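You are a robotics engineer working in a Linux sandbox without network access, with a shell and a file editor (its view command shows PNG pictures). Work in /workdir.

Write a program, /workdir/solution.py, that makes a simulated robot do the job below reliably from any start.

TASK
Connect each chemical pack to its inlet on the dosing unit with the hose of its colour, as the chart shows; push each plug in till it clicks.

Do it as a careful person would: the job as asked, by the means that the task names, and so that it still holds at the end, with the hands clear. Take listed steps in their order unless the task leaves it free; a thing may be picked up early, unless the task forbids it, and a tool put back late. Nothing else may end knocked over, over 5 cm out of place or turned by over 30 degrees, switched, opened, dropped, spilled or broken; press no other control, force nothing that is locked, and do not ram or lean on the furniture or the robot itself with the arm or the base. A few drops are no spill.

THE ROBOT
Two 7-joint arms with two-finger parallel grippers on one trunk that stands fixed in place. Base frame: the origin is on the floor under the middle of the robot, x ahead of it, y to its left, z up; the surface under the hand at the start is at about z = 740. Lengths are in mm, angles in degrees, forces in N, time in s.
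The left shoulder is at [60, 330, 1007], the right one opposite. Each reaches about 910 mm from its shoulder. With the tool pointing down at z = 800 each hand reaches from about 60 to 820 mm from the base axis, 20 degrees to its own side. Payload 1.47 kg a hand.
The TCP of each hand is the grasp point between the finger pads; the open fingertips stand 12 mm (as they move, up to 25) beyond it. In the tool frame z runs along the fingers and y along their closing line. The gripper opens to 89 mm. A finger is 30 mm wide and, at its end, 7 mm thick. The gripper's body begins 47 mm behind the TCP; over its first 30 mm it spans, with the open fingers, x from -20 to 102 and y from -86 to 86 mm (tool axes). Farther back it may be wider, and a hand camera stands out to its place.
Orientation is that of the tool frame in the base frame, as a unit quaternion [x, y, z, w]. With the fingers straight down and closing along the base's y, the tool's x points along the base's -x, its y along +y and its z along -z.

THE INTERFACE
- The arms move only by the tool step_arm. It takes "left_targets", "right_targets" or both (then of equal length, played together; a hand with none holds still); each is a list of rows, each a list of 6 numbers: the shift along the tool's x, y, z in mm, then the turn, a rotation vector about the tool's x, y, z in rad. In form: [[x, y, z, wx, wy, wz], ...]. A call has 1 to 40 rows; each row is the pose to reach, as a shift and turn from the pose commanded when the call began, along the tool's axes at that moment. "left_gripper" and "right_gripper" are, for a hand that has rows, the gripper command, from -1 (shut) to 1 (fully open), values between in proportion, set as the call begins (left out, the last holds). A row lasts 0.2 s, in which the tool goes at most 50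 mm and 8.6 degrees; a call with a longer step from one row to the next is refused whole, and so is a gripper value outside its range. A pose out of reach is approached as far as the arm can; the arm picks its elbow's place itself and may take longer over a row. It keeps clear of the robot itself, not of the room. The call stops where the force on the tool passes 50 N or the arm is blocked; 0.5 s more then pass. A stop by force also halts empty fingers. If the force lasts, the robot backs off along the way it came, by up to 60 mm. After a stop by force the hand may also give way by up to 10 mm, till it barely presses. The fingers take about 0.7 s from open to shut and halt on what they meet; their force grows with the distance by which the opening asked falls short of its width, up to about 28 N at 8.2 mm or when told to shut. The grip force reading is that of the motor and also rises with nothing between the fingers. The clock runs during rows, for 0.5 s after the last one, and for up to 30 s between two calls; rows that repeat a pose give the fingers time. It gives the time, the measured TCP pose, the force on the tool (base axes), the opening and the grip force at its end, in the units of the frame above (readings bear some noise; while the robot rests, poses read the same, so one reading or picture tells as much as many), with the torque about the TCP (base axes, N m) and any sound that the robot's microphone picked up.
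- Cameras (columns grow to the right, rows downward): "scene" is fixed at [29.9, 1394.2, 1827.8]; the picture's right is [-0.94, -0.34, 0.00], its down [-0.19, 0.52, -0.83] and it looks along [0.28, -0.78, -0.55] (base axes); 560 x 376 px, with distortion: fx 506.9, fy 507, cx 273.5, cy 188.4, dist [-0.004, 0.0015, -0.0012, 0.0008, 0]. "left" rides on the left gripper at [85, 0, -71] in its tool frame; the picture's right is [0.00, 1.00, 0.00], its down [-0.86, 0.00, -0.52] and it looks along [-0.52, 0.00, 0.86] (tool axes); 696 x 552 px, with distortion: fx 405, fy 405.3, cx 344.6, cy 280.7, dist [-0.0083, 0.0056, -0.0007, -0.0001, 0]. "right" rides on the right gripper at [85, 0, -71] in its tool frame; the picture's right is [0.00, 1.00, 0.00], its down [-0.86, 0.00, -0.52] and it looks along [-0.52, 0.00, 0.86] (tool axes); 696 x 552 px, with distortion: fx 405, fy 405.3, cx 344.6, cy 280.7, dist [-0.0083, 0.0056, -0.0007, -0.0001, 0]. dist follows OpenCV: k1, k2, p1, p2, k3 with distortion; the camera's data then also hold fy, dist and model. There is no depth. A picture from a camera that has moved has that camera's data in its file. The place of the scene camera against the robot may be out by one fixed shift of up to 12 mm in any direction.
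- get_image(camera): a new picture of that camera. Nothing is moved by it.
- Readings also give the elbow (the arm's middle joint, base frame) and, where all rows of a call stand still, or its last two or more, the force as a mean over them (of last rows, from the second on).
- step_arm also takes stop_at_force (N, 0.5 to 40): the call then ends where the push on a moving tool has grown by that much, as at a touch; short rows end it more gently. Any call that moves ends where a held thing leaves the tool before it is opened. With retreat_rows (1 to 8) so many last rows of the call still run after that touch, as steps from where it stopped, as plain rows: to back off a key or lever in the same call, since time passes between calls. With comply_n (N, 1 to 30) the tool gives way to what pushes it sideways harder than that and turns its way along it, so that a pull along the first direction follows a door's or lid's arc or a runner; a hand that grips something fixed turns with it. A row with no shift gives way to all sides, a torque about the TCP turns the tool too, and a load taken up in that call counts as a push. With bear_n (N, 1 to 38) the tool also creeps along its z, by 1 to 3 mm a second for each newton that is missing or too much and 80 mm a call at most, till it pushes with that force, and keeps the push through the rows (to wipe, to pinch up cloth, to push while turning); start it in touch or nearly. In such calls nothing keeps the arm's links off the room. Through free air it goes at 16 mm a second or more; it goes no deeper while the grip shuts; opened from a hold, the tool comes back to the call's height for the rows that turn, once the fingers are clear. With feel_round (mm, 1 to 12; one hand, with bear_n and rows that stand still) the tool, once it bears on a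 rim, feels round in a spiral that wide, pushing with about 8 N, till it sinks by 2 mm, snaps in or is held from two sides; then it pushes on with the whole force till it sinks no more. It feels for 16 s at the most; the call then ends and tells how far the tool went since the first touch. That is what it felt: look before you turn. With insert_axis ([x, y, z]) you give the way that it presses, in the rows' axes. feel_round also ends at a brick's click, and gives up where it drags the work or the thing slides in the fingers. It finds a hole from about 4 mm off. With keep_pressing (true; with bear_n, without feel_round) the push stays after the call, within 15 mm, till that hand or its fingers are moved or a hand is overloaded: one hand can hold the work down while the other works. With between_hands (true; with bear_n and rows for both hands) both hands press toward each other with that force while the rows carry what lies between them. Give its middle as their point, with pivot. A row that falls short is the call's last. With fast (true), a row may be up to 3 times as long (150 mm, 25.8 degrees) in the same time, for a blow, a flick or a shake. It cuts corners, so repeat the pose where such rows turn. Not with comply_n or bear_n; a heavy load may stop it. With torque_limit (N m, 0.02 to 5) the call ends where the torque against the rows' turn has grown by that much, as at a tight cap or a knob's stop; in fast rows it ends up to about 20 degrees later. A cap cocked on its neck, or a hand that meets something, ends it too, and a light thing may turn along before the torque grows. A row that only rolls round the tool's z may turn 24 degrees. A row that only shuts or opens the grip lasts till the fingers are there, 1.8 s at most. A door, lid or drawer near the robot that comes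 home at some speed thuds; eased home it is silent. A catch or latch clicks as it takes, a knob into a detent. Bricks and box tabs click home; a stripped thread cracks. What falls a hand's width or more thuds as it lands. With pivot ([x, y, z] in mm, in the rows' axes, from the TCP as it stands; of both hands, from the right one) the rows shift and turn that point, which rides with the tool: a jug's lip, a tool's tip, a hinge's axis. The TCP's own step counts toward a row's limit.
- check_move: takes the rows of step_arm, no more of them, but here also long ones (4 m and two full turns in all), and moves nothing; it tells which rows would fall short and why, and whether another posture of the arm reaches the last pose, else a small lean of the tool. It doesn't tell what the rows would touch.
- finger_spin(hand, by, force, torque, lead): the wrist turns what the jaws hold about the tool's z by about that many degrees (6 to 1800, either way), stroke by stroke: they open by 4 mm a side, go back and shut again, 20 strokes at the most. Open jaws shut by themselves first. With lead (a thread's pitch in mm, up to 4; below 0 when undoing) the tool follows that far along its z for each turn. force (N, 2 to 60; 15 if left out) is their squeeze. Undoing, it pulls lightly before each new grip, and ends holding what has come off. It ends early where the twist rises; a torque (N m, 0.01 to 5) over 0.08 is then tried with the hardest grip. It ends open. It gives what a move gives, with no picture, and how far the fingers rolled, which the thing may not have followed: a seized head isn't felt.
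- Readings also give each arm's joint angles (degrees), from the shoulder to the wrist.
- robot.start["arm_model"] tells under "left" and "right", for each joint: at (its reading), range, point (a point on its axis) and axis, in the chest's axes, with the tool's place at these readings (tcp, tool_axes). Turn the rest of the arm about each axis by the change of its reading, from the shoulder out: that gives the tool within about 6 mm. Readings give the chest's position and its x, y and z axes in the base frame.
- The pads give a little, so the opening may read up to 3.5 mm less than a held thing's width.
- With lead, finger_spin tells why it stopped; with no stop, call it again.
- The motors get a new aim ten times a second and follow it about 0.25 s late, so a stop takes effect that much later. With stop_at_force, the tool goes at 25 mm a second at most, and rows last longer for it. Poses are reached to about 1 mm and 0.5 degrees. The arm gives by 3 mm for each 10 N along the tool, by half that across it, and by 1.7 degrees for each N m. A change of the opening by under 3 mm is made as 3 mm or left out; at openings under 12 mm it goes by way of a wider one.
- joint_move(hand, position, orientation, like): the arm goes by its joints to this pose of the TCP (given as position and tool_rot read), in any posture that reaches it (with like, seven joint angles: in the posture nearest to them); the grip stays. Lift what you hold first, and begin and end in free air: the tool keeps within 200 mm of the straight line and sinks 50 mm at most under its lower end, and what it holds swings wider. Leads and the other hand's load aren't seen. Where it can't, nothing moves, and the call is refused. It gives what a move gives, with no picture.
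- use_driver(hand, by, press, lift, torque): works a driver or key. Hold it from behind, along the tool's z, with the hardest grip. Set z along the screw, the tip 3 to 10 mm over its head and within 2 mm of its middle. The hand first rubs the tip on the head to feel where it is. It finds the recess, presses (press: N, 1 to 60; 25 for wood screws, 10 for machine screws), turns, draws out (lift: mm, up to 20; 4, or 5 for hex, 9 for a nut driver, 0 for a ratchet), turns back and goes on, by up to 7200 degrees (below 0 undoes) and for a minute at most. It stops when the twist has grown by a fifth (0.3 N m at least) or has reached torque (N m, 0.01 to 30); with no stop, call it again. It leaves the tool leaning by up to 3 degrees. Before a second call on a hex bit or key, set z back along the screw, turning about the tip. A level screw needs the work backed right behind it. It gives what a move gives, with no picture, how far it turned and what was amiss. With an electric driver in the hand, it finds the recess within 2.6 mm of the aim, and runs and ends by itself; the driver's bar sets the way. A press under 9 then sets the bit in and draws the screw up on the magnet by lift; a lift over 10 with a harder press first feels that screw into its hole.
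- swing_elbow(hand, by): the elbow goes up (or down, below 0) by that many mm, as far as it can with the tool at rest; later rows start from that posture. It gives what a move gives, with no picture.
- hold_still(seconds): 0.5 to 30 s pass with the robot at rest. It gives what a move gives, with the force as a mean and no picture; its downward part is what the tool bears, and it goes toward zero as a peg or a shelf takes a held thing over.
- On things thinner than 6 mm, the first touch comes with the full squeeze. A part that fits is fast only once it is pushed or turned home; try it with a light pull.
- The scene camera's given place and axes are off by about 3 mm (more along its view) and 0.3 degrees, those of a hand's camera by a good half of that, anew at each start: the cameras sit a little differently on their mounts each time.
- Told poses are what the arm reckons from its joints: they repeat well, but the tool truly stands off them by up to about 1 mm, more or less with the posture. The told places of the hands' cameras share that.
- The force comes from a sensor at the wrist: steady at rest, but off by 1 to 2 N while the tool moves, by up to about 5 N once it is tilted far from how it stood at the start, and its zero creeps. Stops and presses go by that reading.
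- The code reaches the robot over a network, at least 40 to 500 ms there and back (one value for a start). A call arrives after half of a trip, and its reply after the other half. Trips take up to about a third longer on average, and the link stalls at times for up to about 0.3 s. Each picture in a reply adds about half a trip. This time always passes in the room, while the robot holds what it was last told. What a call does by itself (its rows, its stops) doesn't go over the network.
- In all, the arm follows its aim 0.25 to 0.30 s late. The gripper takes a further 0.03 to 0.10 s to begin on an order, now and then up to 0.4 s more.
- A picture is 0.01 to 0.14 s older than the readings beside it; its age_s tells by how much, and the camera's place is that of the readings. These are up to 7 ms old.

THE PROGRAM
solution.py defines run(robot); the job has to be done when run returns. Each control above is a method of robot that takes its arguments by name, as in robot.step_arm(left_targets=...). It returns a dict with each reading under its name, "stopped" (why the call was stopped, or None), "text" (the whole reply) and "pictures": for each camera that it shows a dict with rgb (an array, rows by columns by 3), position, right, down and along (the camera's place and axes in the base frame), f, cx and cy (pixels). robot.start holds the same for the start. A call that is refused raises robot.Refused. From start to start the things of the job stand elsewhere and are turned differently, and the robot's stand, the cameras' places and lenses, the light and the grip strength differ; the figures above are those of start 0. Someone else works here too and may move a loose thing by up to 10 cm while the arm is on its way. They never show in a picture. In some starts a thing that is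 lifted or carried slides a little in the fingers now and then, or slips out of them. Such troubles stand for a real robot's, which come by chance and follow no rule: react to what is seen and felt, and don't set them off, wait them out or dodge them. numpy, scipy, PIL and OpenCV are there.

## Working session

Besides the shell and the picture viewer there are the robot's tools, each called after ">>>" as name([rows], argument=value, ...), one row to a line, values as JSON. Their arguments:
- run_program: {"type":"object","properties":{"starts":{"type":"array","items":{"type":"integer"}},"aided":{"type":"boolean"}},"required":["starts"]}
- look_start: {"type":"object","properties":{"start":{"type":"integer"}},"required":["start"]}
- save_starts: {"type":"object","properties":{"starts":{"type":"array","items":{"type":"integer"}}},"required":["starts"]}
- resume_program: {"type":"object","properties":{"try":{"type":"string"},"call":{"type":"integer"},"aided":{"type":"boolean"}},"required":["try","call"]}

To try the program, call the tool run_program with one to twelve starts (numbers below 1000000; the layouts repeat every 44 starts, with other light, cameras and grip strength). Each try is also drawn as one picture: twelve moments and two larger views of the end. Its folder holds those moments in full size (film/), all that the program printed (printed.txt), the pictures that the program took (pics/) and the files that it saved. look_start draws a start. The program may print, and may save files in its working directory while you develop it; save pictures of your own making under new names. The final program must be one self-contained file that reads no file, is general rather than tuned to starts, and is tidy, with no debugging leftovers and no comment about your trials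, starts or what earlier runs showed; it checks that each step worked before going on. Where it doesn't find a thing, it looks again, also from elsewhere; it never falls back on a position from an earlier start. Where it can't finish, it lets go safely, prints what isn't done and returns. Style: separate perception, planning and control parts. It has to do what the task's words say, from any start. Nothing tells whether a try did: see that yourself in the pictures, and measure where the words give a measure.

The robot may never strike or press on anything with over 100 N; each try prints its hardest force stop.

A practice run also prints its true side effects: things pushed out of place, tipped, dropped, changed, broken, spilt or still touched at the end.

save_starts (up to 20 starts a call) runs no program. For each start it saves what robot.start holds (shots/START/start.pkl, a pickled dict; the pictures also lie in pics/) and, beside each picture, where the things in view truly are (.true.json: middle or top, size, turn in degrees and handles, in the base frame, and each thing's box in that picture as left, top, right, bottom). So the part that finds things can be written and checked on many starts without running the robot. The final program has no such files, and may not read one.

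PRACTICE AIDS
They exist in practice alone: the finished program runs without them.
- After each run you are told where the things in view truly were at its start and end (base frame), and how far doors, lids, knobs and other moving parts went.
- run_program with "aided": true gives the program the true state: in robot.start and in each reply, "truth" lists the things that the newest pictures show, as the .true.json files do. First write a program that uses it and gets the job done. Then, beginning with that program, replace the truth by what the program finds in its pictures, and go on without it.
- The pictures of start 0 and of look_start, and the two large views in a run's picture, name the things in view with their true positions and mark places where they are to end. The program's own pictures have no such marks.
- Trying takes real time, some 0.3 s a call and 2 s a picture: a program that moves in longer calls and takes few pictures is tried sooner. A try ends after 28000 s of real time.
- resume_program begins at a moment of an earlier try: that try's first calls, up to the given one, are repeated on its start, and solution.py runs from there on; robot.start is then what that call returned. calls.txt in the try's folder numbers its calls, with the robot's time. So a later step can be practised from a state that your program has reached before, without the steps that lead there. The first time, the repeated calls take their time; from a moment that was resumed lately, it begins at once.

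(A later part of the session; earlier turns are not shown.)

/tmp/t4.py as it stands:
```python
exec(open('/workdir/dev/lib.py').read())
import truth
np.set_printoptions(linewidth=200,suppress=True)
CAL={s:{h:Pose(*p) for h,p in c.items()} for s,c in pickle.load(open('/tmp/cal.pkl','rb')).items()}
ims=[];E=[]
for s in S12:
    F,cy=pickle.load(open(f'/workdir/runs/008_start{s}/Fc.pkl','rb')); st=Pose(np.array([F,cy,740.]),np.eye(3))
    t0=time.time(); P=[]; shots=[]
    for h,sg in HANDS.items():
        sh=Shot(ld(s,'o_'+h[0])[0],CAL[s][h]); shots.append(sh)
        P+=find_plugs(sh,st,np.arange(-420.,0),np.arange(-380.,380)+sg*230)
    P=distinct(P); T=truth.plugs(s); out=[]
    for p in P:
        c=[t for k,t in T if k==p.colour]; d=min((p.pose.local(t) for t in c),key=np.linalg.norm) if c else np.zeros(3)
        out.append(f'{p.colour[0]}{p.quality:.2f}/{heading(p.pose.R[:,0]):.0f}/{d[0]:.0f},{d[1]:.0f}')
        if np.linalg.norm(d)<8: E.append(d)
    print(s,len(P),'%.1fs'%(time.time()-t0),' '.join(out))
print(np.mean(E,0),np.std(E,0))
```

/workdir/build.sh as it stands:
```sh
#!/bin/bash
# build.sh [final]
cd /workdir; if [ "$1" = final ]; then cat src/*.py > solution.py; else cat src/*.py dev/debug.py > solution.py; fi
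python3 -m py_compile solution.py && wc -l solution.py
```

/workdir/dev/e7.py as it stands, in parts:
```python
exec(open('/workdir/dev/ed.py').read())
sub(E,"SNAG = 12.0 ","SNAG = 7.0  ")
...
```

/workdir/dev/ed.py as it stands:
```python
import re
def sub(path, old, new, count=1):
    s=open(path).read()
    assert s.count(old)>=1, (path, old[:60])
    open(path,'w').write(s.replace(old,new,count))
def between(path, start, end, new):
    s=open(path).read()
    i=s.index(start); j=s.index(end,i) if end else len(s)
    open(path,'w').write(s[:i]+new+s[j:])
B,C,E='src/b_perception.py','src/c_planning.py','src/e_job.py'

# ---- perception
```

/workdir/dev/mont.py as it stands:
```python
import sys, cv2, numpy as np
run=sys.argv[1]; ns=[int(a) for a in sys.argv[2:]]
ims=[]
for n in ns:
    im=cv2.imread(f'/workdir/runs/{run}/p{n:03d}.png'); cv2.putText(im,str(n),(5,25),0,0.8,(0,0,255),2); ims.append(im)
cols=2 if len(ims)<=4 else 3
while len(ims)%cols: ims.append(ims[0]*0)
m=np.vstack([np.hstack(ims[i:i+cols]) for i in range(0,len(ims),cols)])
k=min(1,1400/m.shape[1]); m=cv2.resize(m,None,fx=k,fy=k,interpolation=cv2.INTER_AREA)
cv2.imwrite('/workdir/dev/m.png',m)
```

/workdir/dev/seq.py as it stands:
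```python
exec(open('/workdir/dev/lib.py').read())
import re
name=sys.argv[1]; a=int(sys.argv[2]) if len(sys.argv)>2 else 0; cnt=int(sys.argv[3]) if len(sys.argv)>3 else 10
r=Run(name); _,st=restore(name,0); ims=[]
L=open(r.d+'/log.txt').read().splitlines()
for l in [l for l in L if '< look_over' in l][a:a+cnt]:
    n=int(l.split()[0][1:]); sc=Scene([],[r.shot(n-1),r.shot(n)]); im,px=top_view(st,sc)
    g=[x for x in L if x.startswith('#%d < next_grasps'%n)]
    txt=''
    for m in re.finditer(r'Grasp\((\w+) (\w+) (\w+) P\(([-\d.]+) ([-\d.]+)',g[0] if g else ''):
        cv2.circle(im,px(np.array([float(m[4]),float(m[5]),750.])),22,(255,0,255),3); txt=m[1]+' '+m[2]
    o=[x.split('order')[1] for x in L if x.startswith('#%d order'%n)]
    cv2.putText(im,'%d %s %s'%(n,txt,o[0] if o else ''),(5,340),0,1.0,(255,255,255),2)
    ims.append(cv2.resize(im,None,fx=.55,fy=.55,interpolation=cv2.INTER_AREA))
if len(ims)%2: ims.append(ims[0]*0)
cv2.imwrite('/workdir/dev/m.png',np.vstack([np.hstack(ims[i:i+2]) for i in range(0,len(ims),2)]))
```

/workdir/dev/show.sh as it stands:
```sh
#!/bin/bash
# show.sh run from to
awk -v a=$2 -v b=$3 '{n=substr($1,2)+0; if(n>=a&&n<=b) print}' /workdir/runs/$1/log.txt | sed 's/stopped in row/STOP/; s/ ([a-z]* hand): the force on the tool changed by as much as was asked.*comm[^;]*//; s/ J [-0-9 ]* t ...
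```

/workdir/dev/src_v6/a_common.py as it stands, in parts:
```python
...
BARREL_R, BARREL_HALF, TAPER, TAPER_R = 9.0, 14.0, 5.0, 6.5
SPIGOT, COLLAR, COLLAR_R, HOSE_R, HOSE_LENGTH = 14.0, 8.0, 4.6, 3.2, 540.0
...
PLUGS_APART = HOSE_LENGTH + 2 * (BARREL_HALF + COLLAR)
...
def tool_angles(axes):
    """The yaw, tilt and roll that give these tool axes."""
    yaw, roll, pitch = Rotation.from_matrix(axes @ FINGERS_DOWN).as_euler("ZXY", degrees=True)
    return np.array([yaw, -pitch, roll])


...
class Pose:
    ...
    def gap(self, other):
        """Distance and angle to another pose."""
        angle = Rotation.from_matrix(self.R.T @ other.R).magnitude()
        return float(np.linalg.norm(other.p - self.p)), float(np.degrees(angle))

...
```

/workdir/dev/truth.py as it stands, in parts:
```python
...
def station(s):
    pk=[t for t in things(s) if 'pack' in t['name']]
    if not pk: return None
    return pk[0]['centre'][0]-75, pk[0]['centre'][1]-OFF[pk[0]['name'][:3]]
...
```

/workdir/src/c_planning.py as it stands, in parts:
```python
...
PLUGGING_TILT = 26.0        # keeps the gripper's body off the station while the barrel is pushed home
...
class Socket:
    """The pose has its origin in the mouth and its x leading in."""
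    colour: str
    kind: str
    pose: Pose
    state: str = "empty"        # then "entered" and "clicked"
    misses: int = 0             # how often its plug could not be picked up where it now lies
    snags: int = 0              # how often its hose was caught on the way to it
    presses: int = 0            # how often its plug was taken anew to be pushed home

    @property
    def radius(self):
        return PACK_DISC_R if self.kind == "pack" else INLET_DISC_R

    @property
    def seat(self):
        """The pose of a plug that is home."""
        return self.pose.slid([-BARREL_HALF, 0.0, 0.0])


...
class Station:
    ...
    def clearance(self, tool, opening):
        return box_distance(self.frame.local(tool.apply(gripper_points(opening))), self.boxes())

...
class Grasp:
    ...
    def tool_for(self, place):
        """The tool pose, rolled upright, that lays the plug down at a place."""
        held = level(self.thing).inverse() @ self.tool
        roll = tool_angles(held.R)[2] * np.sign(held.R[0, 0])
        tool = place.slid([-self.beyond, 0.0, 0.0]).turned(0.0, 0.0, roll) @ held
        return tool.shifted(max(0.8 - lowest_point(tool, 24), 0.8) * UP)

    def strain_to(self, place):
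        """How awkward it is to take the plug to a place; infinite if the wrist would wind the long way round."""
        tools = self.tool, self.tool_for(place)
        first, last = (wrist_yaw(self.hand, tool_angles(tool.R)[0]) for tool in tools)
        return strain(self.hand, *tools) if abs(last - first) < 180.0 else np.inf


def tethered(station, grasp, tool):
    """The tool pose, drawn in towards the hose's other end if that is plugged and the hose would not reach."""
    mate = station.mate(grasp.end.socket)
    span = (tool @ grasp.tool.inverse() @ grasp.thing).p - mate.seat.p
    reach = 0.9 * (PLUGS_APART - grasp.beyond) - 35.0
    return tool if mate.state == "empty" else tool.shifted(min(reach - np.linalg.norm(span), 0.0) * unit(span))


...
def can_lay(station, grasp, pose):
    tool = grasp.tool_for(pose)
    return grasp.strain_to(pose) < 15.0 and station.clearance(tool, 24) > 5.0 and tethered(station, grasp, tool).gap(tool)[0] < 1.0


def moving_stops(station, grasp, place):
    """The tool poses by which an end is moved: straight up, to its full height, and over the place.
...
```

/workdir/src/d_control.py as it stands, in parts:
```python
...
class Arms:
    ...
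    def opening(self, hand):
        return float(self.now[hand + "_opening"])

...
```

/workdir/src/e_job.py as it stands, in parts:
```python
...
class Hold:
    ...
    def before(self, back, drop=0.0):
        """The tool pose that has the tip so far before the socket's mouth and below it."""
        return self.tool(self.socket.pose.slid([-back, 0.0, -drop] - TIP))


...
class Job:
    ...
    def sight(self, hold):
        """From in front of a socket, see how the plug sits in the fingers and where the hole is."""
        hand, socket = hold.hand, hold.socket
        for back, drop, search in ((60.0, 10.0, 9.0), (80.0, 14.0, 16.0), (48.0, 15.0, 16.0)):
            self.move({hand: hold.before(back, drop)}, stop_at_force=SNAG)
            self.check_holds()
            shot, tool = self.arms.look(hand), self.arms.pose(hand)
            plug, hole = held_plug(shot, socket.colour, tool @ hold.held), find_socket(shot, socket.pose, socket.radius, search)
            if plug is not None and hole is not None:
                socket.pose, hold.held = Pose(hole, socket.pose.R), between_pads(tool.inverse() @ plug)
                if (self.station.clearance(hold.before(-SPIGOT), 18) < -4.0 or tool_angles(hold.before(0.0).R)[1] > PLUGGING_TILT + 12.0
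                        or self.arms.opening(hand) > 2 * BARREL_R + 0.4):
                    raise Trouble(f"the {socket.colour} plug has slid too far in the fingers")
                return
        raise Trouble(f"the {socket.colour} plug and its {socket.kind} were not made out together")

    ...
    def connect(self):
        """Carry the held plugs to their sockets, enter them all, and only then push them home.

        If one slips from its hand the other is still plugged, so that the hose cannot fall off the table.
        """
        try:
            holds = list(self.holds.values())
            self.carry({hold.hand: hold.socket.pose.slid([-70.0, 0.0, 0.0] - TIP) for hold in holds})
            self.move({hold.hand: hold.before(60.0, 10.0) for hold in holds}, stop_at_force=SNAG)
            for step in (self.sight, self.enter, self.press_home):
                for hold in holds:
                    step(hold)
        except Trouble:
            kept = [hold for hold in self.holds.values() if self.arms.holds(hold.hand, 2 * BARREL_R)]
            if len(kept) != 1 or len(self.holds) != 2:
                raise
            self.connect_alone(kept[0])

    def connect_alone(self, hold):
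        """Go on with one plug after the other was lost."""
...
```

>>> run_program(starts=[2,7,9,19,24,25,10,15])

```text
start 2: the program ran to its end; ended at 661 s after 364 calls; force stops 0; side effects: none; picture: runs/020_start2/film.png
truly, at the start (base frame, mm): red hose middle [382.0, 16.0, 744.0]; red hose plug middle [385.0, 309.0, 749.0], turned 94.0 degrees; red hose plug middle [379.0, -277.0, 749.0], turned 21.0 degrees; blue hose middle [312.0, 24.0, 744.0]; blue hose plug middle [305.0, 317.0, 749.0], turned 172.0 degrees; blue hose plug middle [321.0, -269.0, 749.0], turned 18.0 degrees; green hose middle [496.0, 84.0, 744.0]; green hose plug middle [523.0, 375.0, 749.0], turned 165.0 degrees; green hose plug middle [471.0, -208.0, 749.0], turned 6.0 degrees; yellow hose middle [468.0, 192.0, 744.0]; yellow hose plug middle [506.0, 483.0, 749.0], turned 163.0 degrees; yellow hose plug middle [429.0, -98.0, 749.0], turned 20.0 degrees; sanitiser pack middle [635.0, -145.0, 825.0], turned -90.0 degrees; rinse aid pack middle [635.0, -255.0, 825.0], turned -90.0 degrees
truly, at the end (base frame, mm): red hose middle [408.0, 153.0, 764.0]; red hose plug middle [550.0, 265.0, 790.0], turned -78.0 degrees; red hose plug middle [549.0, 30.0, 790.0], turned -70.0 degrees; blue hose middle [407.0, -141.0, 764.0]; blue hose plug middle [549.0, -30.0, 790.0], turned 110.0 degrees; blue hose plug middle [550.0, -255.0, 790.0], turned 98.0 degrees; green hose middle [415.0, 3.0, 765.0]; green hose plug middle [549.0, 150.0, 790.0], turned -148.0 degrees; green hose plug middle [550.0, -145.0, 790.0], turned -121.0 degrees; yellow hose middle [412.0, 234.0, 765.0]; yellow hose plug middle [550.0, 375.0, 790.0], turned 18.0 degrees;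 yellow hose plug middle [549.0, 90.0, 790.0], turned -109.0 degrees; sanitiser pack middle [636.0, -145.0, 825.0], turned -90.0 degrees; rinse aid pack middle [636.0, -255.0, 825.0], turned -90.0 degrees; detergent pack middle [636.0, 265.0, 825.0], turned -90.0 degrees; descaler pack middle [636.0, 375.0, 825.0], turned -90.0 degrees
test drop right 0.86
The blue plug slipped from the right hand.
test drop right 0.55
The yellow plug slipped from the right hand.
All four hoses are connected; all eight plugs clicked.
calls 364 real 765 s

start 7: the program ran to its end; ended at 736 s after 400 calls; force stops 0; side effects: none; picture: runs/020_start7/film.png
truly, at the start (base frame, mm): red hose middle [434.0, -179.0, 744.0]; red hose plug middle [380.0, 109.0, 749.0], turned 14.0 degrees; red hose plug middle [489.0, -466.0, 749.0], turned 59.0 degrees; blue hose middle [363.0, 66.0, 744.0]; blue hose plug middle [372.0, 359.0, 749.0], turned 170.0 degrees; blue hose plug middle [356.0, -227.0, 749.0], turned 14.0 degrees; green hose middle [496.0, 19.0, 744.0]; green hose plug middle [473.0, 311.0, 749.0], turned 175.0 degrees; green hose plug middle [521.0, -273.0, 749.0], turned 16.0 degrees; yellow hose middle [418.0, -120.0, 746.0]; yellow hose plug middle [449.0, 170.0, 749.0], turned 172.0 degrees; yellow hose plug middle [372.0, -409.0, 749.0], turned 129.0 degrees
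truly, at the end (base frame, mm): red hose middle [407.0, 51.0, 762.0]; red hose plug middle [550.0, 165.0, 790.0], turned 176.0 degrees; red hose plug middle [549.0, -70.0, 790.0], turned -144.0 degrees; blue hose middle [407.0, -237.0, 765.0]; blue hose plug middle [549.0, -130.0, 790.0], turned 156.0 degrees; blue hose plug middle [550.0, -354.0, 790.0], turned 100.0 degrees; green hose middle [415.0, -94.0, 763.0]; green hose plug middle [549.0, 50.0, 790.0], turned -29.0 degrees; green hose plug middle [550.0, -245.0, 790.0], turned -135.0 degrees; yellow hose middle [411.0, 128.0, 767.0]; yellow hose plug middle [550.0, 275.0, 790.0], turned -98.0 degrees; yellow hose plug middle [549.0, -10.0, 790.0], turned -60.0 degrees; sanitiser pack middle [636.0, -245.0, 825.0], turned -90.0 degrees; rinse aid pack middle [636.0, -355.0, 825.0], turned -90.0 degrees; detergent pack middle [636.0, 165.0, 825.0], turned -90.0 degrees; descaler pack middle [636.0, 275.0, 825.0], turned -90.0 degrees
test drop left 0.73
The blue plug slipped from the left hand.
test drop left 0.95
The yellow plug slipped from the left hand.
Trying anew: the yellow plug has slid too far in the fingers
All four hoses are connected; all eight plugs clicked.
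calls 400 real 809 s

start 9: the program ran to its end; ended at 809 s after 403 calls; force stops 0; side effects: none; picture: runs/020_start9/film.png
truly, at the start (base frame, mm): red hose middle [469.0, -44.0, 744.0]; red hose plug middle [494.0, 248.0, 749.0], turned 90.0 degrees; red hose plug middle [445.0, -336.0, 749.0], turned 17.0 degrees; blue hose middle [348.0, 194.0, 744.0]; blue hose plug middle [369.0, 486.0, 749.0], turned 166.0 degrees; blue hose plug middle [328.0, -98.0, 749.0], turned 12.0 degrees; green hose middle [512.0, 135.0, 744.0]; green hose plug middle [509.0, 428.0, 749.0], turned 171.0 degrees; green hose plug middle [517.0, -158.0, 749.0], turned 12.0 degrees; yellow hose middle [380.0, 61.0, 744.0]; yellow hose plug middle [421.0, 351.0, 749.0], turned 162.0 degrees; yellow hose plug middle [339.0, -229.0, 749.0], turned 26.0 degrees; sanitiser pack middle [635.0, -145.0, 825.0], turned -90.0 degrees
truly, at the end (base frame, mm): red hose middle [406.0, 149.0, 763.0]; red hose plug middle [550.0, 265.0, 790.0], turned 68.0 degrees; red hose plug middle [549.0, 30.0, 790.0], turned -132.0 degrees; blue hose middle [407.0, -139.0, 764.0]; blue hose plug middle [549.0, -30.0, 790.0], turned -126.0 degrees; blue hose plug middle [550.0, -255.0, 790.0], turned -28.0 degrees; green hose middle [415.0, 7.0, 763.0]; green hose plug middle [549.0, 150.0, 790.0], turned -161.0 degrees; green hose plug middle [550.0, -145.0, 790.0], turned -90.0 degrees; yellow hose middle [433.0, 249.0, 776.0]; yellow hose plug middle [549.0, 375.0, 790.0], turned -64.0 degrees; yellow hose plug middle [549.0, 90.0, 790.0], turned 90.0 degrees; sanitiser pack middle [636.0, -145.0, 825.0], turned -90.0 degrees; rinse aid pack middle [636.0, -255.0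, 825.0], turned -90.0 degrees; detergent pack middle [636.0, 265.0, 825.0], turned -90.0 degrees; descaler pack middle [636.0, 375.0, 825.0], turned -90.0 degrees
test drop right 0.61
The yellow plug slipped from the right hand.
test drop right 0.94
The green plug slipped from the right hand.
All four hoses are connected; all eight plugs clicked.
calls 403 real 849 s

start 19: the program ran to its end; ended at 716 s after 372 calls; force stops 0; side effects: none; picture: runs/020_start19/film.png
truly, at the start (base frame, mm): red hose middle [336.0, -53.0, 744.0]; red hose plug middle [309.0, 238.0, 749.0], turned 100.0 degrees; red hose plug middle [363.0, -345.0, 749.0], turned 27.0 degrees; blue hose middle [277.0, 20.0, 744.0]; blue hose plug middle [269.0, 313.0, 749.0], turned 172.0 degrees; blue hose plug middle [287.0, -273.0, 749.0], turned 18.0 degrees; green hose middle [400.0, -47.0, 744.0]; green hose plug middle [402.0, 246.0, 749.0], turned 170.0 degrees; green hose plug middle [400.0, -340.0, 749.0], turned 12.0 degrees; yellow hose middle [454.0, 112.0, 744.0]; yellow hose plug middle [459.0, 405.0, 749.0], turned 169.0 degrees; yellow hose plug middle [449.0, -181.0, 749.0], turned 27.0 degrees; sanitiser pack middle [585.0, -195.0, 825.0], turned -90.0 degrees; detergent pack middle [585.0, 215.0, 825.0], turned -90.0 degrees; rinse aid pack middle [585.0, -305.0, 825.0], turned -90.0 degrees
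truly, at the end (base frame, mm): red hose middle [357.0, 104.0, 763.0]; red hose plug middle [500.0, 215.0, 790.0], turned 114.0 degrees; red hose plug middle [499.0, -20.0, 790.0], turned -106.0 degrees; blue hose middle [357.0, -192.0, 763.0]; blue hose plug middle [499.0, -80.0, 790.0], turned -40.0 degrees; blue hose plug middle [500.0, -305.0, 790.0], turned 164.0 degrees; green hose middle [364.0, -47.0, 766.0]; green hose plug middle [499.0, 100.0, 790.0], turned 57.0 degrees; green hose plug middle [500.0, -195.0, 790.0], turned 154.0 degrees; yellow hose middle [361.0, 179.0, 767.0]; yellow hose plug middle [500.0, 325.0, 790.0], turned 30.0 degrees; yellow hose plug middle [499.0, 40.0, 790.0], turned 33.0 degrees; sanitiser pack middle [586.0, -195.0, 825.0], turned -90.0 degrees; rinse aid pack middle [586.0, -305.0, 825.0], turned -90.0 degrees; detergent pack middle [586.0, 215.0, 825.0], turned -90.0 degrees; descaler pack middle [586.0, 325.0, 825.0], turned -90.0 degrees
test drop right 0.43
The yellow plug slipped from the right hand.
test drop right 0.43
The green plug slipped from the right hand.
All four hoses are connected; all eight plugs clicked.
calls 372 real 810 s

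start 24: the program ran to its end; ended at 2073 s after 781 calls; force stops 0; side effects: none; picture: runs/020_start24/film.png
truly, at the start (base frame, mm): red hose middle [402.0, -87.0, 744.0]; red hose plug middle [397.0, 206.0, 749.0], turned 89.0 degrees; red hose plug middle [405.0, -380.0, 749.0], turned 6.0 degrees; blue hose middle [358.0, 1.0, 744.0]; blue hose plug middle [385.0, 293.0, 749.0], turned 143.0 degrees; blue hose plug middle [331.0, -290.0, 749.0], turned 47.0 degrees; green hose middle [452.0, 31.0, 747.0]; green hose plug middle [482.0, 319.0, 749.0], turned -1.0 degrees; green hose plug middle [354.0, -242.0, 749.0], turned 154.0 degrees; yellow hose middle [450.0, 8.0, 744.0]; yellow hose plug middle [429.0, 300.0, 749.0], turned 135.0 degrees; yellow hose plug middle [451.0, -285.0, 749.0], turned 39.0 degrees; detergent pack middle [635.0, 165.0, 825.0], turned -90.0 degrees; descaler pack middle [635.0, 275.0, 825.0], turned -90.0 degrees
truly, at the end (base frame, mm): red hose middle [403.0, -86.0, 744.0]; red hose plug middle [397.0, 207.0, 749.0], turned 98.0 degrees; red hose plug middle [409.0, -379.0, 749.0], turned 50.0 degrees; blue hose middle [407.0, -240.0, 763.0]; blue hose plug middle [549.0, -130.0, 790.0], turned -4.0 degrees; blue hose plug middle [550.0, -355.0, 790.0], turned -178.0 degrees; green hose middle [421.0, -63.0, 756.0]; green hose plug middle [496.0, 189.0, 749.0], turned -31.0 degrees; green hose plug middle [550.0, -244.0, 790.0], turned -90.0 degrees; yellow hose middle [446.0, -139.0, 744.0]; yellow hose plug middle [450.0, 154.0, 749.0], turned 80.0 degrees; yellow hose plug middle [449.0, -431.0, 749.0], turned 117.0 degrees; detergent pack middle [635.0, 165.0, 825.0], turned -90.0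 degrees; descaler pack middle [635.0, 275.0, 825.0], turned -90.0 degrees; sanitiser pack middle [636.0, -245.0, 825.0], turned -90.0 degrees; rinse aid pack middle [636.0, -355.0, 825.0], turned -90.0 degrees
test drop right 0.80
The blue plug slipped from the right hand.
test drop left 0.73
The green plug slipped from the left hand.
Trying anew: the green plug has slid too far in the fingers
Trying anew: the green plug has slid too far in the fingers
Trying anew: the green plug has slid too far in the fingers
Trying anew: the green plug has slid too far in the fingers
Trying anew: the green plug has slid too far in the fingers
Trying anew: the green plug has slid too far in the fingers
Trying anew: the green plug has slid too far in the fingers
Trying anew: the green plug has slid too far in the fingers
Trying anew: the green plug has slid too far in the fingers
Trying anew: the green plug has slid too far in the fingers
Trying anew: the green plug has slid too far in the fingers
Trying anew: the green plug has slid too far in the fingers
Trying anew: the green plug has slid too far in the fingers
Trying anew: the green plug has slid too far in the fingers
Trying anew: the green plug has slid too far in the fingers
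Trying anew: the green plug has slid too far in the fingers
Trying anew: the green plug has slid too far in the fingers
Trying anew: the green plug has slid too far in the fingers
Trying anew: the green plug has slid too far in the fingers
Trying anew: the green plug has slid too far in the fingers
Trying anew: the green plug has slid too far in the fingers
Trying anew: the green plug has slid too far in the fingers
Trying anew: the green plug has slid too far in the fingers
Trying anew: the green plug has slid too far in the fingers
Not done: the red hose at its pack, the yellow hose at its pack, the red hose at its inlet, the yellow hose at its inlet, the green hose at its inlet
calls 781 real 2313 s

start 25: the program ran to its end; ended at 772 s after 433 calls; force stops 0; side effects: none; picture: runs/020_start25/film.png
truly, at the start (base frame, mm): red hose middle [310.0, -60.0, 744.0]; red hose plug middle [294.0, 232.0, 749.0], turned 98.0 degrees; red hose plug middle [326.0, -353.0, 749.0], turned 25.0 degrees; blue hose middle [284.0, 60.0, 744.0]; blue hose plug middle [280.0, 353.0, 749.0], turned 172.0 degrees; blue hose plug middle [289.0, -233.0, 749.0], turned 16.0 degrees; green hose middle [450.0, 32.0, 744.0]; green hose plug middle [418.0, 323.0, 749.0], turned 177.0 degrees; green hose plug middle [483.0, -259.0, 749.0], turned 18.0 degrees; yellow hose middle [397.0, 124.0, 744.0]; yellow hose plug middle [408.0, 416.0, 749.0], turned 168.0 degrees; yellow hose plug middle [386.0, -169.0, 749.0], turned 26.0 degrees; detergent pack middle [585.0, 215.0, 825.0], turned -90.0 degrees; sanitiser pack middle [585.0, -195.0, 825.0], turned -90.0 degrees; descaler pack middle [585.0, 325.0, 825.0], turned -90.0 degrees; rinse aid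 pack middle [585.0, -305.0, 825.0], turned -90.0 degrees
truly, at the end (base frame, mm): red hose middle [356.0, 101.0, 763.0]; red hose plug middle [500.0, 215.0, 790.0], turned 58.0 degrees; red hose plug middle [499.0, -20.0, 790.0], turned -128.0 degrees; blue hose middle [357.0, -206.0, 769.0]; blue hose plug middle [499.0, -80.0, 790.0], turned -34.0 degrees; blue hose plug middle [500.0, -305.0, 790.0], turned -134.0 degrees; green hose middle [371.0, -59.0, 770.0]; green hose plug middle [499.0, 100.0, 790.0], turned 48.0 degrees; green hose plug middle [500.0, -195.0, 790.0], turned -133.0 degrees; yellow hose middle [361.0, 180.0, 766.0]; yellow hose plug middle [500.0, 325.0, 790.0], turned 56.0 degrees; yellow hose plug middle [499.0, 40.0, 790.0], turned -127.0 degrees; sanitiser pack middle [586.0, -195.0, 825.0], turned -90.0 degrees; rinse aid pack middle [586.0, -305.0, 825.0], turned -90.0 degrees; detergent pack middle [586.0, 215.0, 825.0], turned -90.0 degrees; descaler pack middle [586.0, 325.0, 825.0], turned -90.0 degrees
test drop left 0.92
The yellow plug slipped from the left hand.
test drop left 0.80
The green plug slipped from the left hand.
All four hoses are connected; all eight plugs clicked.
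calls 433 real 906 s

start 10: the program ran to its end; ended at 860 s after 421 calls; force stops 0; side effects: none; picture: runs/020_start10/film.png
truly, at the start (base frame, mm): red hose middle [462.0, -84.0, 745.0]; red hose plug middle [532.0, 200.0, 749.0], turned -102.0 degrees; red hose plug middle [404.0, -372.0, 749.0], turned 139.0 degrees; blue hose middle [360.0, 69.0, 744.0]; blue hose plug middle [402.0, 360.0, 749.0], turned 162.0 degrees; blue hose plug middle [319.0, -221.0, 749.0], turned 8.0 degrees; green hose middle [515.0, -17.0, 744.0]; green hose plug middle [490.0, 274.0, 749.0], turned 167.0 degrees; green hose plug middle [526.0, -309.0, 749.0], turned 38.0 degrees; yellow hose middle [428.0, 49.0, 744.0]; yellow hose plug middle [455.0, 341.0, 749.0], turned 165.0 degrees; yellow hose plug middle [402.0, -243.0, 749.0], turned 20.0 degrees; detergent pack middle [635.0, 165.0, 825.0], turned -90.0 degrees; sanitiser pack middle [635.0, -245.0, 825.0], turned -90.0 degrees; descaler pack middle [635.0, 275.0, 825.0], turned -90.0 degrees
truly, at the end (base frame, mm): red hose middle [407.0, 51.0, 762.0]; red hose plug middle [550.0, 165.0, 790.0], turned 119.0 degrees; red hose plug middle [549.0, -70.0, 790.0], turned 100.0 degrees; blue hose middle [407.0, -241.0, 764.0]; blue hose plug middle [549.0, -130.0, 790.0], turned -142.0 degrees; blue hose plug middle [550.0, -355.0, 790.0], turned -142.0 degrees; green hose middle [415.0, -96.0, 763.0]; green hose plug middle [549.0, 50.0, 790.0], turned 53.0 degrees; green hose plug middle [550.0, -245.0, 790.0], turned -157.0 degrees; yellow hose middle [411.0, 128.0, 768.0]; yellow hose plug middle [549.0, -10.0, 790.0], turned -74.0 degrees; sanitiser pack middle [636.0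, -245.0, 825.0], turned -90.0 degrees; rinse aid pack middle [636.0, -355.0, 825.0], turned -90.0 degrees; detergent pack middle [636.0, 165.0, 825.0], turned -90.0 degrees; descaler pack middle [636.0, 275.0, 825.0], turned -90.0 degrees
test drop right 0.97
The blue plug slipped from the right hand.
test drop left 0.49
The yellow plug slipped from the left hand.
All four hoses are connected; all eight plugs clicked.
calls 421 real 918 s

start 15: the program ran to its end; ended at 753 s after 407 calls; force stops 0; side effects: none; picture: runs/020_start15/film.png
truly, at the start (base frame, mm): red hose middle [514.0, -139.0, 744.0]; red hose plug middle [550.0, 152.0, 749.0], turned 93.0 degrees; red hose plug middle [480.0, -430.0, 749.0], turned 91.0 degrees; blue hose middle [388.0, 52.0, 744.0]; blue hose plug middle [390.0, 345.0, 749.0], turned 170.0 degrees; blue hose plug middle [387.0, -241.0, 749.0], turned 16.0 degrees; green hose middle [499.0, -64.0, 747.0]; green hose plug middle [442.0, 223.0, 749.0], turned 16.0 degrees; green hose plug middle [557.0, -352.0, 749.0], turned 119.0 degrees; yellow hose middle [474.0, 2.0, 744.0]; yellow hose plug middle [499.0, 293.0, 749.0], turned 179.0 degrees; yellow hose plug middle [447.0, -289.0, 749.0], turned 13.0 degrees; sanitiser pack middle [685.0, -195.0, 825.0], turned -90.0 degrees
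truly, at the end (base frame, mm): red hose middle [458.0, 82.0, 762.0]; red hose plug middle [600.0, 215.0, 790.0], turned 53.0 degrees; red hose plug middle [599.0, -20.0, 790.0], turned -106.0 degrees; blue hose middle [457.0, -189.0, 763.0]; blue hose plug middle [599.0, -80.0, 790.0], turned -77.0 degrees; blue hose plug middle [600.0, -305.0, 790.0], turned 89.0 degrees; green hose middle [465.0, -47.0, 765.0]; green hose plug middle [599.0, 100.0, 790.0], turned 93.0 degrees; green hose plug middle [600.0, -195.0, 790.0], turned 67.0 degrees; yellow hose middle [462.0, 181.0, 764.0]; yellow hose plug middle [600.0, 325.0, 790.0], turned 39.0 degrees; yellow hose plug middle [599.0, 40.0, 790.0], turned -48.0 degrees; sanitiser pack middle [686.0, -195.0, 825.0], turned -90.0 degrees; rinse aid pack middle [686.0, -305.0, 825.0], turned -90.0 degrees; detergent pack middle [686.0, 215.0, 825.0], turned -90.0 degrees
test drop left 0.29
The blue plug slipped from the left hand.
test drop right 0.80
The red plug slipped from the right hand.
All four hoses are connected; all eight plugs clicked.
calls 407 real 776 s
```

```bash
cd /workdir && n=$(grep -m1 "slid too" runs/020_start24/log.txt | cut -d' ' -f1 | tr -d '#'); dev/show.sh 020_start24 $((n-20)) $((n+26)) 150 | grep -v "\. place" | cut -c1-150; python3 dev/mont.py 020_start24 $n $(grep "slid too" runs/020_start24/log.txt | sed -n 2p | cut -d' ' -f1 | tr -d '#')
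```

```text
#198    . l 8 P(461.8 234.4 794.6|70.0 -0.1 0.3) F [-0.2 0.9 -0.3] o17.9 t347/388  
#199    . l 3 P(461.0 233.8 782.3|70.0 0.0 -0.2) F [-0.3 0.9 -0.5] o17.9 t348/390  
#200    . l 6 P(461.0 234.1 774.4|70.0 -0.1 -0.1) F [-0.6 0.6 0.1] o17.9 t350/393  
#200 < descend 0.00
#201    . l 3 P(461.2 234.0 774.5|70.0 -0.1 -0.1) F [-0.5 0.7 -0.5] o27.6 t351/394  
#202    . l 5 P(461.5 234.0 834.8|70.0 -0.1 -0.2) F [-0.2 0.7 0.0] o27.6 t353/395  
#203    . l 6 P(461.5 233.4 1030.1|70.0 -0.1 -0.3) F [-0.1 0.5 -0.1] o27.6 t355/395  
#204    . l 13 P(431.0 189.4 1070.2|8.0 -15.0 0.0) F [-0.2 0.3 0.5] o88.9 t358/397  
#204    . r 13 P(431.5 -270.4 1069.4|-7.8 -15.0 -0.2) F [-0.4 0.2 -0.6] o88.9 t358/397  
#206 < look_over Scene(r:398,203/91 g:458,226/68 y:450,154/92 r:408,-376/-89 y:449,-424/-83)
#206 tangle 
#206 order r37 y35 g6
#206 < next_grasps (Grasp(plug green left P(452.9 213.9 770.4|67.8 26.3 0.0) c0.0 b0))
#207    . l 12 P(436.6 248.9 868.7|67.9 -12.0 0.2) F [0.0 0.4 -0.2] o24.4 t362/402  
#209    . l 8 P(452.3 215.2 829.7|68.2 26.6 0.5) F [-1.5 1.8 -0.2] o24.4 t365/404  
#210 fit table (208, 210) Plug(green P(457.4 227.1 749.1|68.3 -0.5 2.5) q0.88) delta P(0.0 -0.0 0.1|-0.1 -0.2 2.4)
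#210 < inspect_plug Grasp(plug green left P(452.7 215.3 770.5|68.3 26.0 -0.0) c0.0 b0)
#211    . l 1 P(452.3 215.3 829.8|68.2 25.9 0.2) F [-1.7 1.2 -0.5] o24.4 t366/405  
#212    . l 11 P(452.4 215.7 778.9|68.1 26.0 0.3) F [-1.2 1.3 -0.6] o24.4 t369/406  
#213    . l 6 P(452.7 215.5 770.8|68.2 26.2 -0.1) F [-0.9 1.4 -0.9] o24.4 t371/407  
#213 < descend 0.00
#214    . l 3 P(452.6 215.5 770.9|68.1 26.2 -0.2) F [-1.0 1.3 -0.7] o18.7 t372/408  
#214 > connect ()
#215    . l 17 P(450.0 50.2 850.6|0.1 26.5 -0.1) F [-1.0 1.4 -0.3] o18.7 t390/437  
#216    . l 2 P(459.9 49.5 802.6|0.2 26.0 -0.1) F [-0.8 1.1 -0.6] o18.7 t393/441  
#217    . l 1 P(459.7 49.6 802.3|0.2 26.0 -0.1) F [-0.8 1.2 -0.7] o18.7 t394/442  
#218 held 218 green P(0.4 0.0 0.9|-0.0 -1.0 0.0)
#218 hole 218 [-0.0 0.4 0.3]
#218 TROUBLE the green plug has slid too far in the fingers
#218 > make_safe ()
#218 > bring_back ()
#219    . l 17 P(450.4 210.1 795.7|68.0 26.2 -0.1) F [-1.4 1.5 -1.3] o18.7 t413/472  
#220    . l 4 P(450.3 210.2 778.8|68.1 26.1 0.1) F [-1.2 1.5 -1.3] o18.7 t414/474  
#221    . l 6 P(450.6 210.0 771.2|68.0 26.2 -0.1) F [-1.3 1.3 -1.0] o18.7 t416/477  
#221 < descend 0.00
#222    . l 3 P(450.6 210.0 771.3|68.0 26.2 -0.1) F [-1.3 1.3 -0.7] o27.6 t418/477  
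#223    . l 5 P(440.9 185.5 825.1|68.0 26.0 -0.1) F [-1.6 1.4 -1.1] o27.6 t419/478  
#224    . l 6 P(440.5 186.3 1030.2|68.1 25.9 -0.2) F [-1.8 1.5 -0.4] o27.6 t421/479  
#224 > unwind (left)
#225    . l 0 P(350.0 229.4 1119.9|-0.0 -0.1 0.2) F [-0.6 0.5 -0.7] o27.6 t424/480  
#226    . l 3 P(429.7 190.3 1071.2|8.3 -14.8 -0.3) F [-0.1 0.4 -0.3] o88.4 t426/481  
#226    . r 3 P(431.4 -270.2 1070.4|-7.8 -15.0 -0.2) F [-0.7 -0.1 -0.7] o88.9 t426/481  
#228 < look_over Scene(r:398,204/91 y:450,154/92 g:455,220/68 r:408,-377/-90 y:449,-424/-83)
#228 tangle 
#228 order r37 y35 g5
#228 < next_grasps (Grasp(plug green left P(450.1 208.3 770.4|67.7 26.4 0.0) c0.0 b0))
#229    . l 12 P(434.1 242.1 868.4|67.4 -11.9 0.2) F [-0.2 0.5 -0.3] o24.4 t430/486  
#231    . l 8 P(450.7 209.1 830.6|67.8 26.2 -0.4) F [-1.4 1.3 -0.5] o24.4 t433/488  
#232 fit table (230, 232) Plug(green P(454.6 221.2 749.7|67.9 -0.9 2.8) q0.88) delta P(-0.1 0.0 0.7|0.0 -0.6 2.6)
#232 < inspect_plug Grasp(plug green left P(450.0 209.6 770.7|67.8 26.0 0.0) c0.0 b0)
#233    . l 1 P(450.6 209.0 830.4|67.8 26.0 0.2) F [-1.5 1.1 -0.6] o24.4 t434/489  
#234    . l 11 P(450.5 209.5 778.5|67.8 26.1 0.1) F [-1.6 1.3 -1.2] o24.4 t437/491  
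#235    . l 6 P(450.2 209.7 770.7|67.8 26.1 0.1) F [-1.3 1.6 -1.2] o24.4 t439/492  
#235 < descend 0.00
#236    . l 3 P(450.2 209.8 770.9|67.8 25.6 0.0) F [-1.1 1.4 -0.5] o18.7 t440/493  
#236 > connect ()
#237    . l 17 P(449.3 50.7 849.9|0.1 25.7 -0.2) F [-0.7 1.2 -0.8] o18.7 t458/519  
#238    . l 2 P(459.4 50.3 802.1|-0.1 25.7 -0.2) F [-0.6 1.2 -0.7] o18.7 t461/522  
#239    . l 1 P(459.3 50.3 802.2|0.1 25.7 -0.2) F [-0.6 1.1 -0.7] o18.7 t461/523  
#240 held 240 green P(0.4 0.0 1.1|-0.0 -1.5 0.0)
#240 hole 240 [0.0 -0.1 0.3]
#240 TROUBLE the green plug has slid too far in the fingers
#240 > make_safe ()
#240 > bring_back ()
#241    . l 17 P(447.6 204.6 796.6|67.9 26.1 0.0) F [-1.5 1.2 -0.9] o18.7 t480/550  
#242    . l 4 P(447.9 204.4 779.8|67.9 26.1 0.0) F [-1.6 1.0 -0.6] o18.7 t482/552  
#243    . l 6 P(448.0 203.6 772.0|67.9 26.1 0.0) F [-1.1 1.4 -0.7] o18.7 t484/554  
#243 < descend 0.00
#244    . l 3 P(448.0 203.7 772.0|67.9 26.1 0.0) F [-1.2 1.5 -0.5] o27.6 t485/555  
```

View /workdir/dev/m.png

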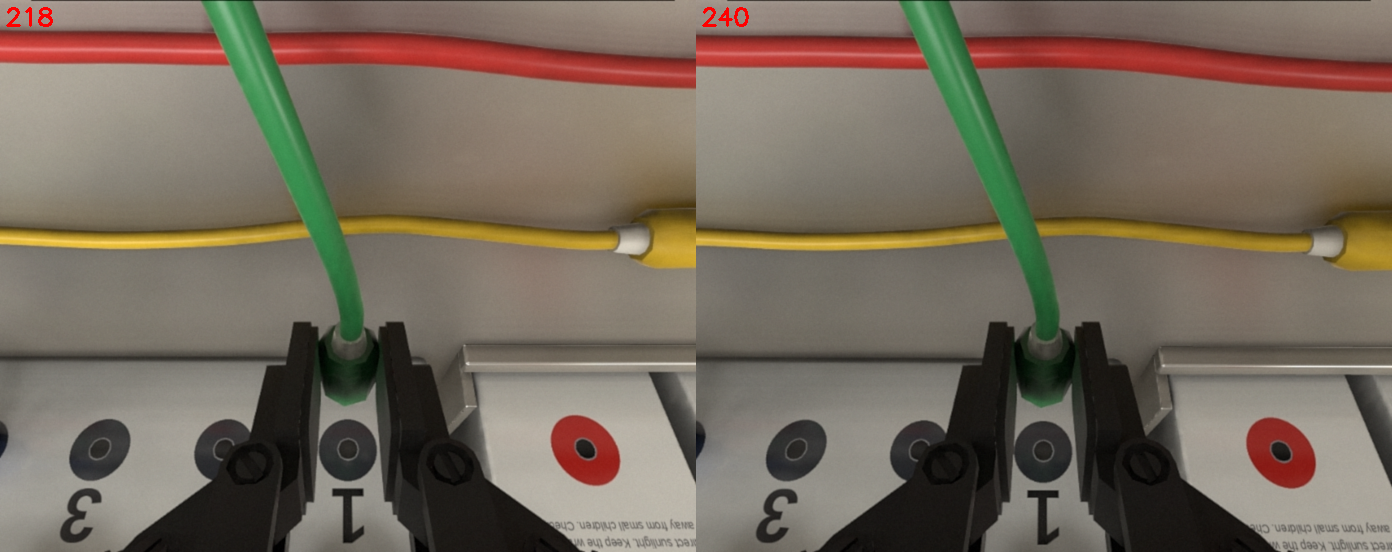

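```bash
cd /workdir && python3 - <<'EOF'
import re,glob
for f in sorted(glob.glob('runs/0[12][0-9]_*/log.txt')):
    L=open(f).read().splitlines(); last={}
    if '020_start24' in f: continue
    for i,l in enumerate(L):
        m=re.match(r'#\d+    \. (\w) \d+ P\(.*?\) F \[.*?\] o(\S+)',l)
        if m: last[m[1]]=float(m[2])
        m=re.match(r'#(\d+) held \d+ (\w+) P\((.*)\)',l)
        if m:
            h=re.match(r'#\d+    \. (\w)',[x for x in L[:i] if re.match(r'#\d+    \. [lr] ',x)][-1])[1]
            if last[h]>18.25:
                rest=L[i+1:i+70]; res=[re.sub(r' F .*','',x.split(' ',1)[1])[:40] for x in rest if '< push' in x or 'TROUBLE' in x][:4]
                os_=[re.search(r' o(\S+)',x)[1] for x in rest if re.match(r'#\d+    \. %s '%h,x)][:22]
                print(f[5:-8],m[1],m[2],h,last[h],m[3],res,sorted(set(os_)))
EOF
```

```text
012_start13 359 yellow r 18.8 3.2 0.0 8.0|-0.0 18.0 -0.0 ['< push empty depth 8.62', '< push empty depth 4.05', '< push empty depth 7.28', '< push entered depth 12.60'] ['18.8']
020_start7 219 yellow l 18.5 0.1 -0.0 0.4|0.0 0.0 0.0 ['TROUBLE the yellow plug has slid too far', '< push empty depth 9.22', '< push clicked depth 17.06'] ['17.5', '17.8', '18.5', '23.4', '28.0', '88.9']
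```

```bash
cd /workdir && python3 - <<'EOF'
exec(open('dev/ed.py').read())
sub(E,'''                if (self.station.clearance(hold.before(-SPIGOT), 18) < -4.0 or tool_angles(hold.before(0.0).R)[1] > PLUGGING_TILT + 12.0
                        or self.arms.opening(hand) > 2 * BARREL_R + 0.4):
''','''                if self.station.clearance(hold.before(-SPIGOT), 18) < -4.0 or tool_angles(hold.before(0.0).R)[1] > PLUGGING_TILT + 12.0:
''')
sub(E,'''            if len(kept) != 1 or len(self.holds) != 2:
                raise
''','''            if len(kept) != 1 or len(self.holds) != 2:
                for hold in kept:
                    hold.socket.misses += 1
                raise
''')
sub(C,"# how often its plug could not be picked up where it now lies","# how often its plug could not be plugged from where it now lies")
EOF
./build.sh; python3 dev/seq.py 020_start9 0 12; cut -d' ' -f1 runs/020_start24/states.txt | head -8 | xargs
```

```text
2230 solution.py
21 37 86 118 135 185 202 224
```

View /workdir/dev/m.png

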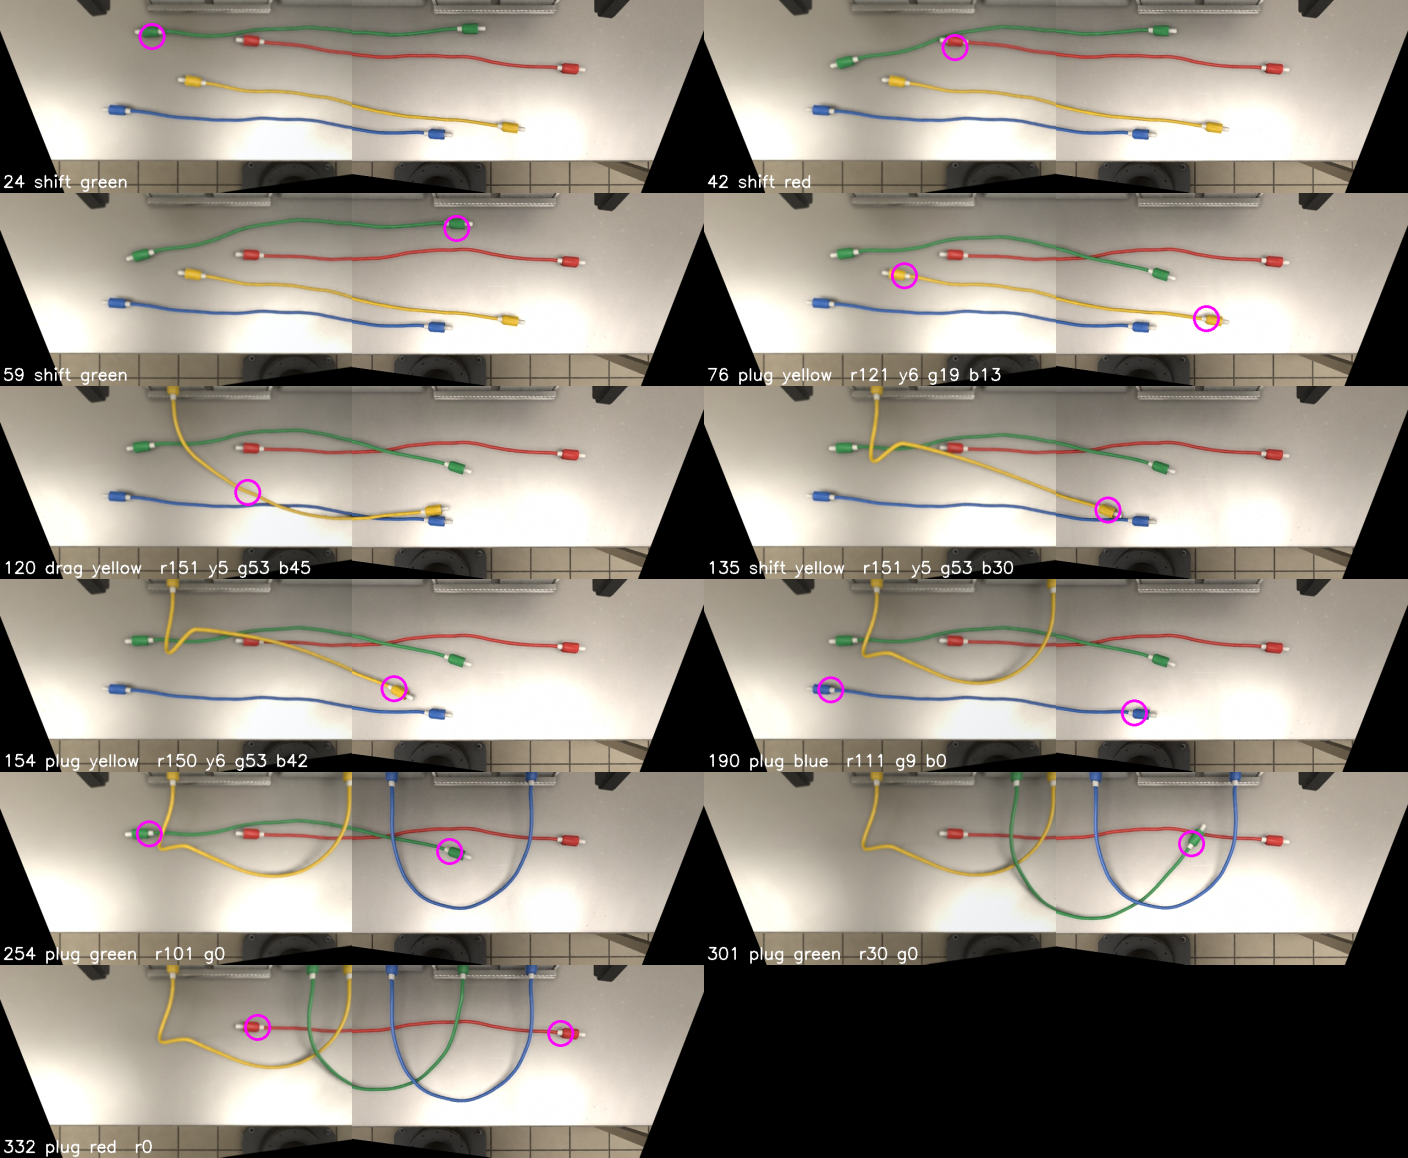

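View /workdir/runs/020_start9/film.png

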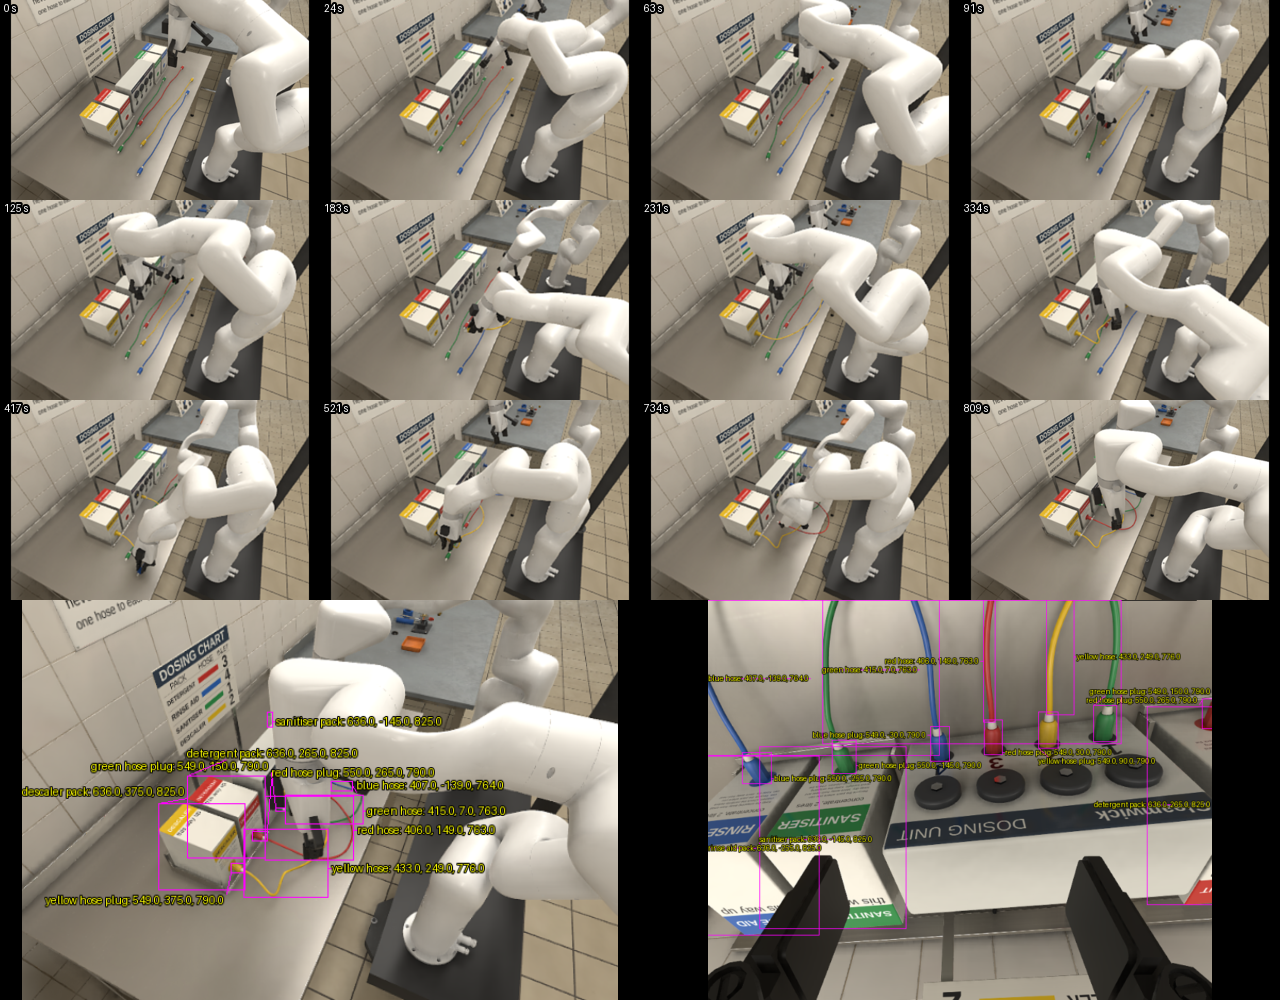

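```bash
cd /workdir && python3 - <<'EOF'
exec(open('dev/ed.py').read())
between(C,'def can_lay(','def moving_stops(','''def can_lay(station, grasp, pose):
    """Whether the hand can lay a plug at a pose, and neither stretches nor kinks a hose whose other end is plugged."""
    tool, mate = grasp.tool_for(pose), station.mate(grasp.end.socket)
    cramped = mate.state != "empty" and tool.gap(mate.seat)[0] < min(0.65 * (PLUGS_APART - grasp.beyond), 200.0)
    return (not cramped and grasp.strain_to(pose) < 15.0 and station.clearance(tool, 24) > 5.0
            and tethered(station, grasp, tool).gap(tool)[0] < 1.0)


''')
EOF
./build.sh; grep -c "< look_over" runs/016_start13/log.txt; python3 dev/t4.py 020_start9:4 016_start13:0 020_start24:5 020_start24:6; grep -h "< next_grasps" runs/020_*/log.txt | grep -c drag
```

```text
2233 solution.py
3
020_start9:4  yR:d31+14 bR:d32+4 [('drag', 'yellow', 'left')] 1.9 s
016_start13:0  bL:d35+1 [('drag', 'blue', 'right')] 0.2 s
020_start24:5  rL:d25+6 gL:s13+2 [('shift', 'green', 'left')] 0.6 s
020_start24:6  yL:s10+3 [('plug', 'green', 'left')] 0.4 s
8
```

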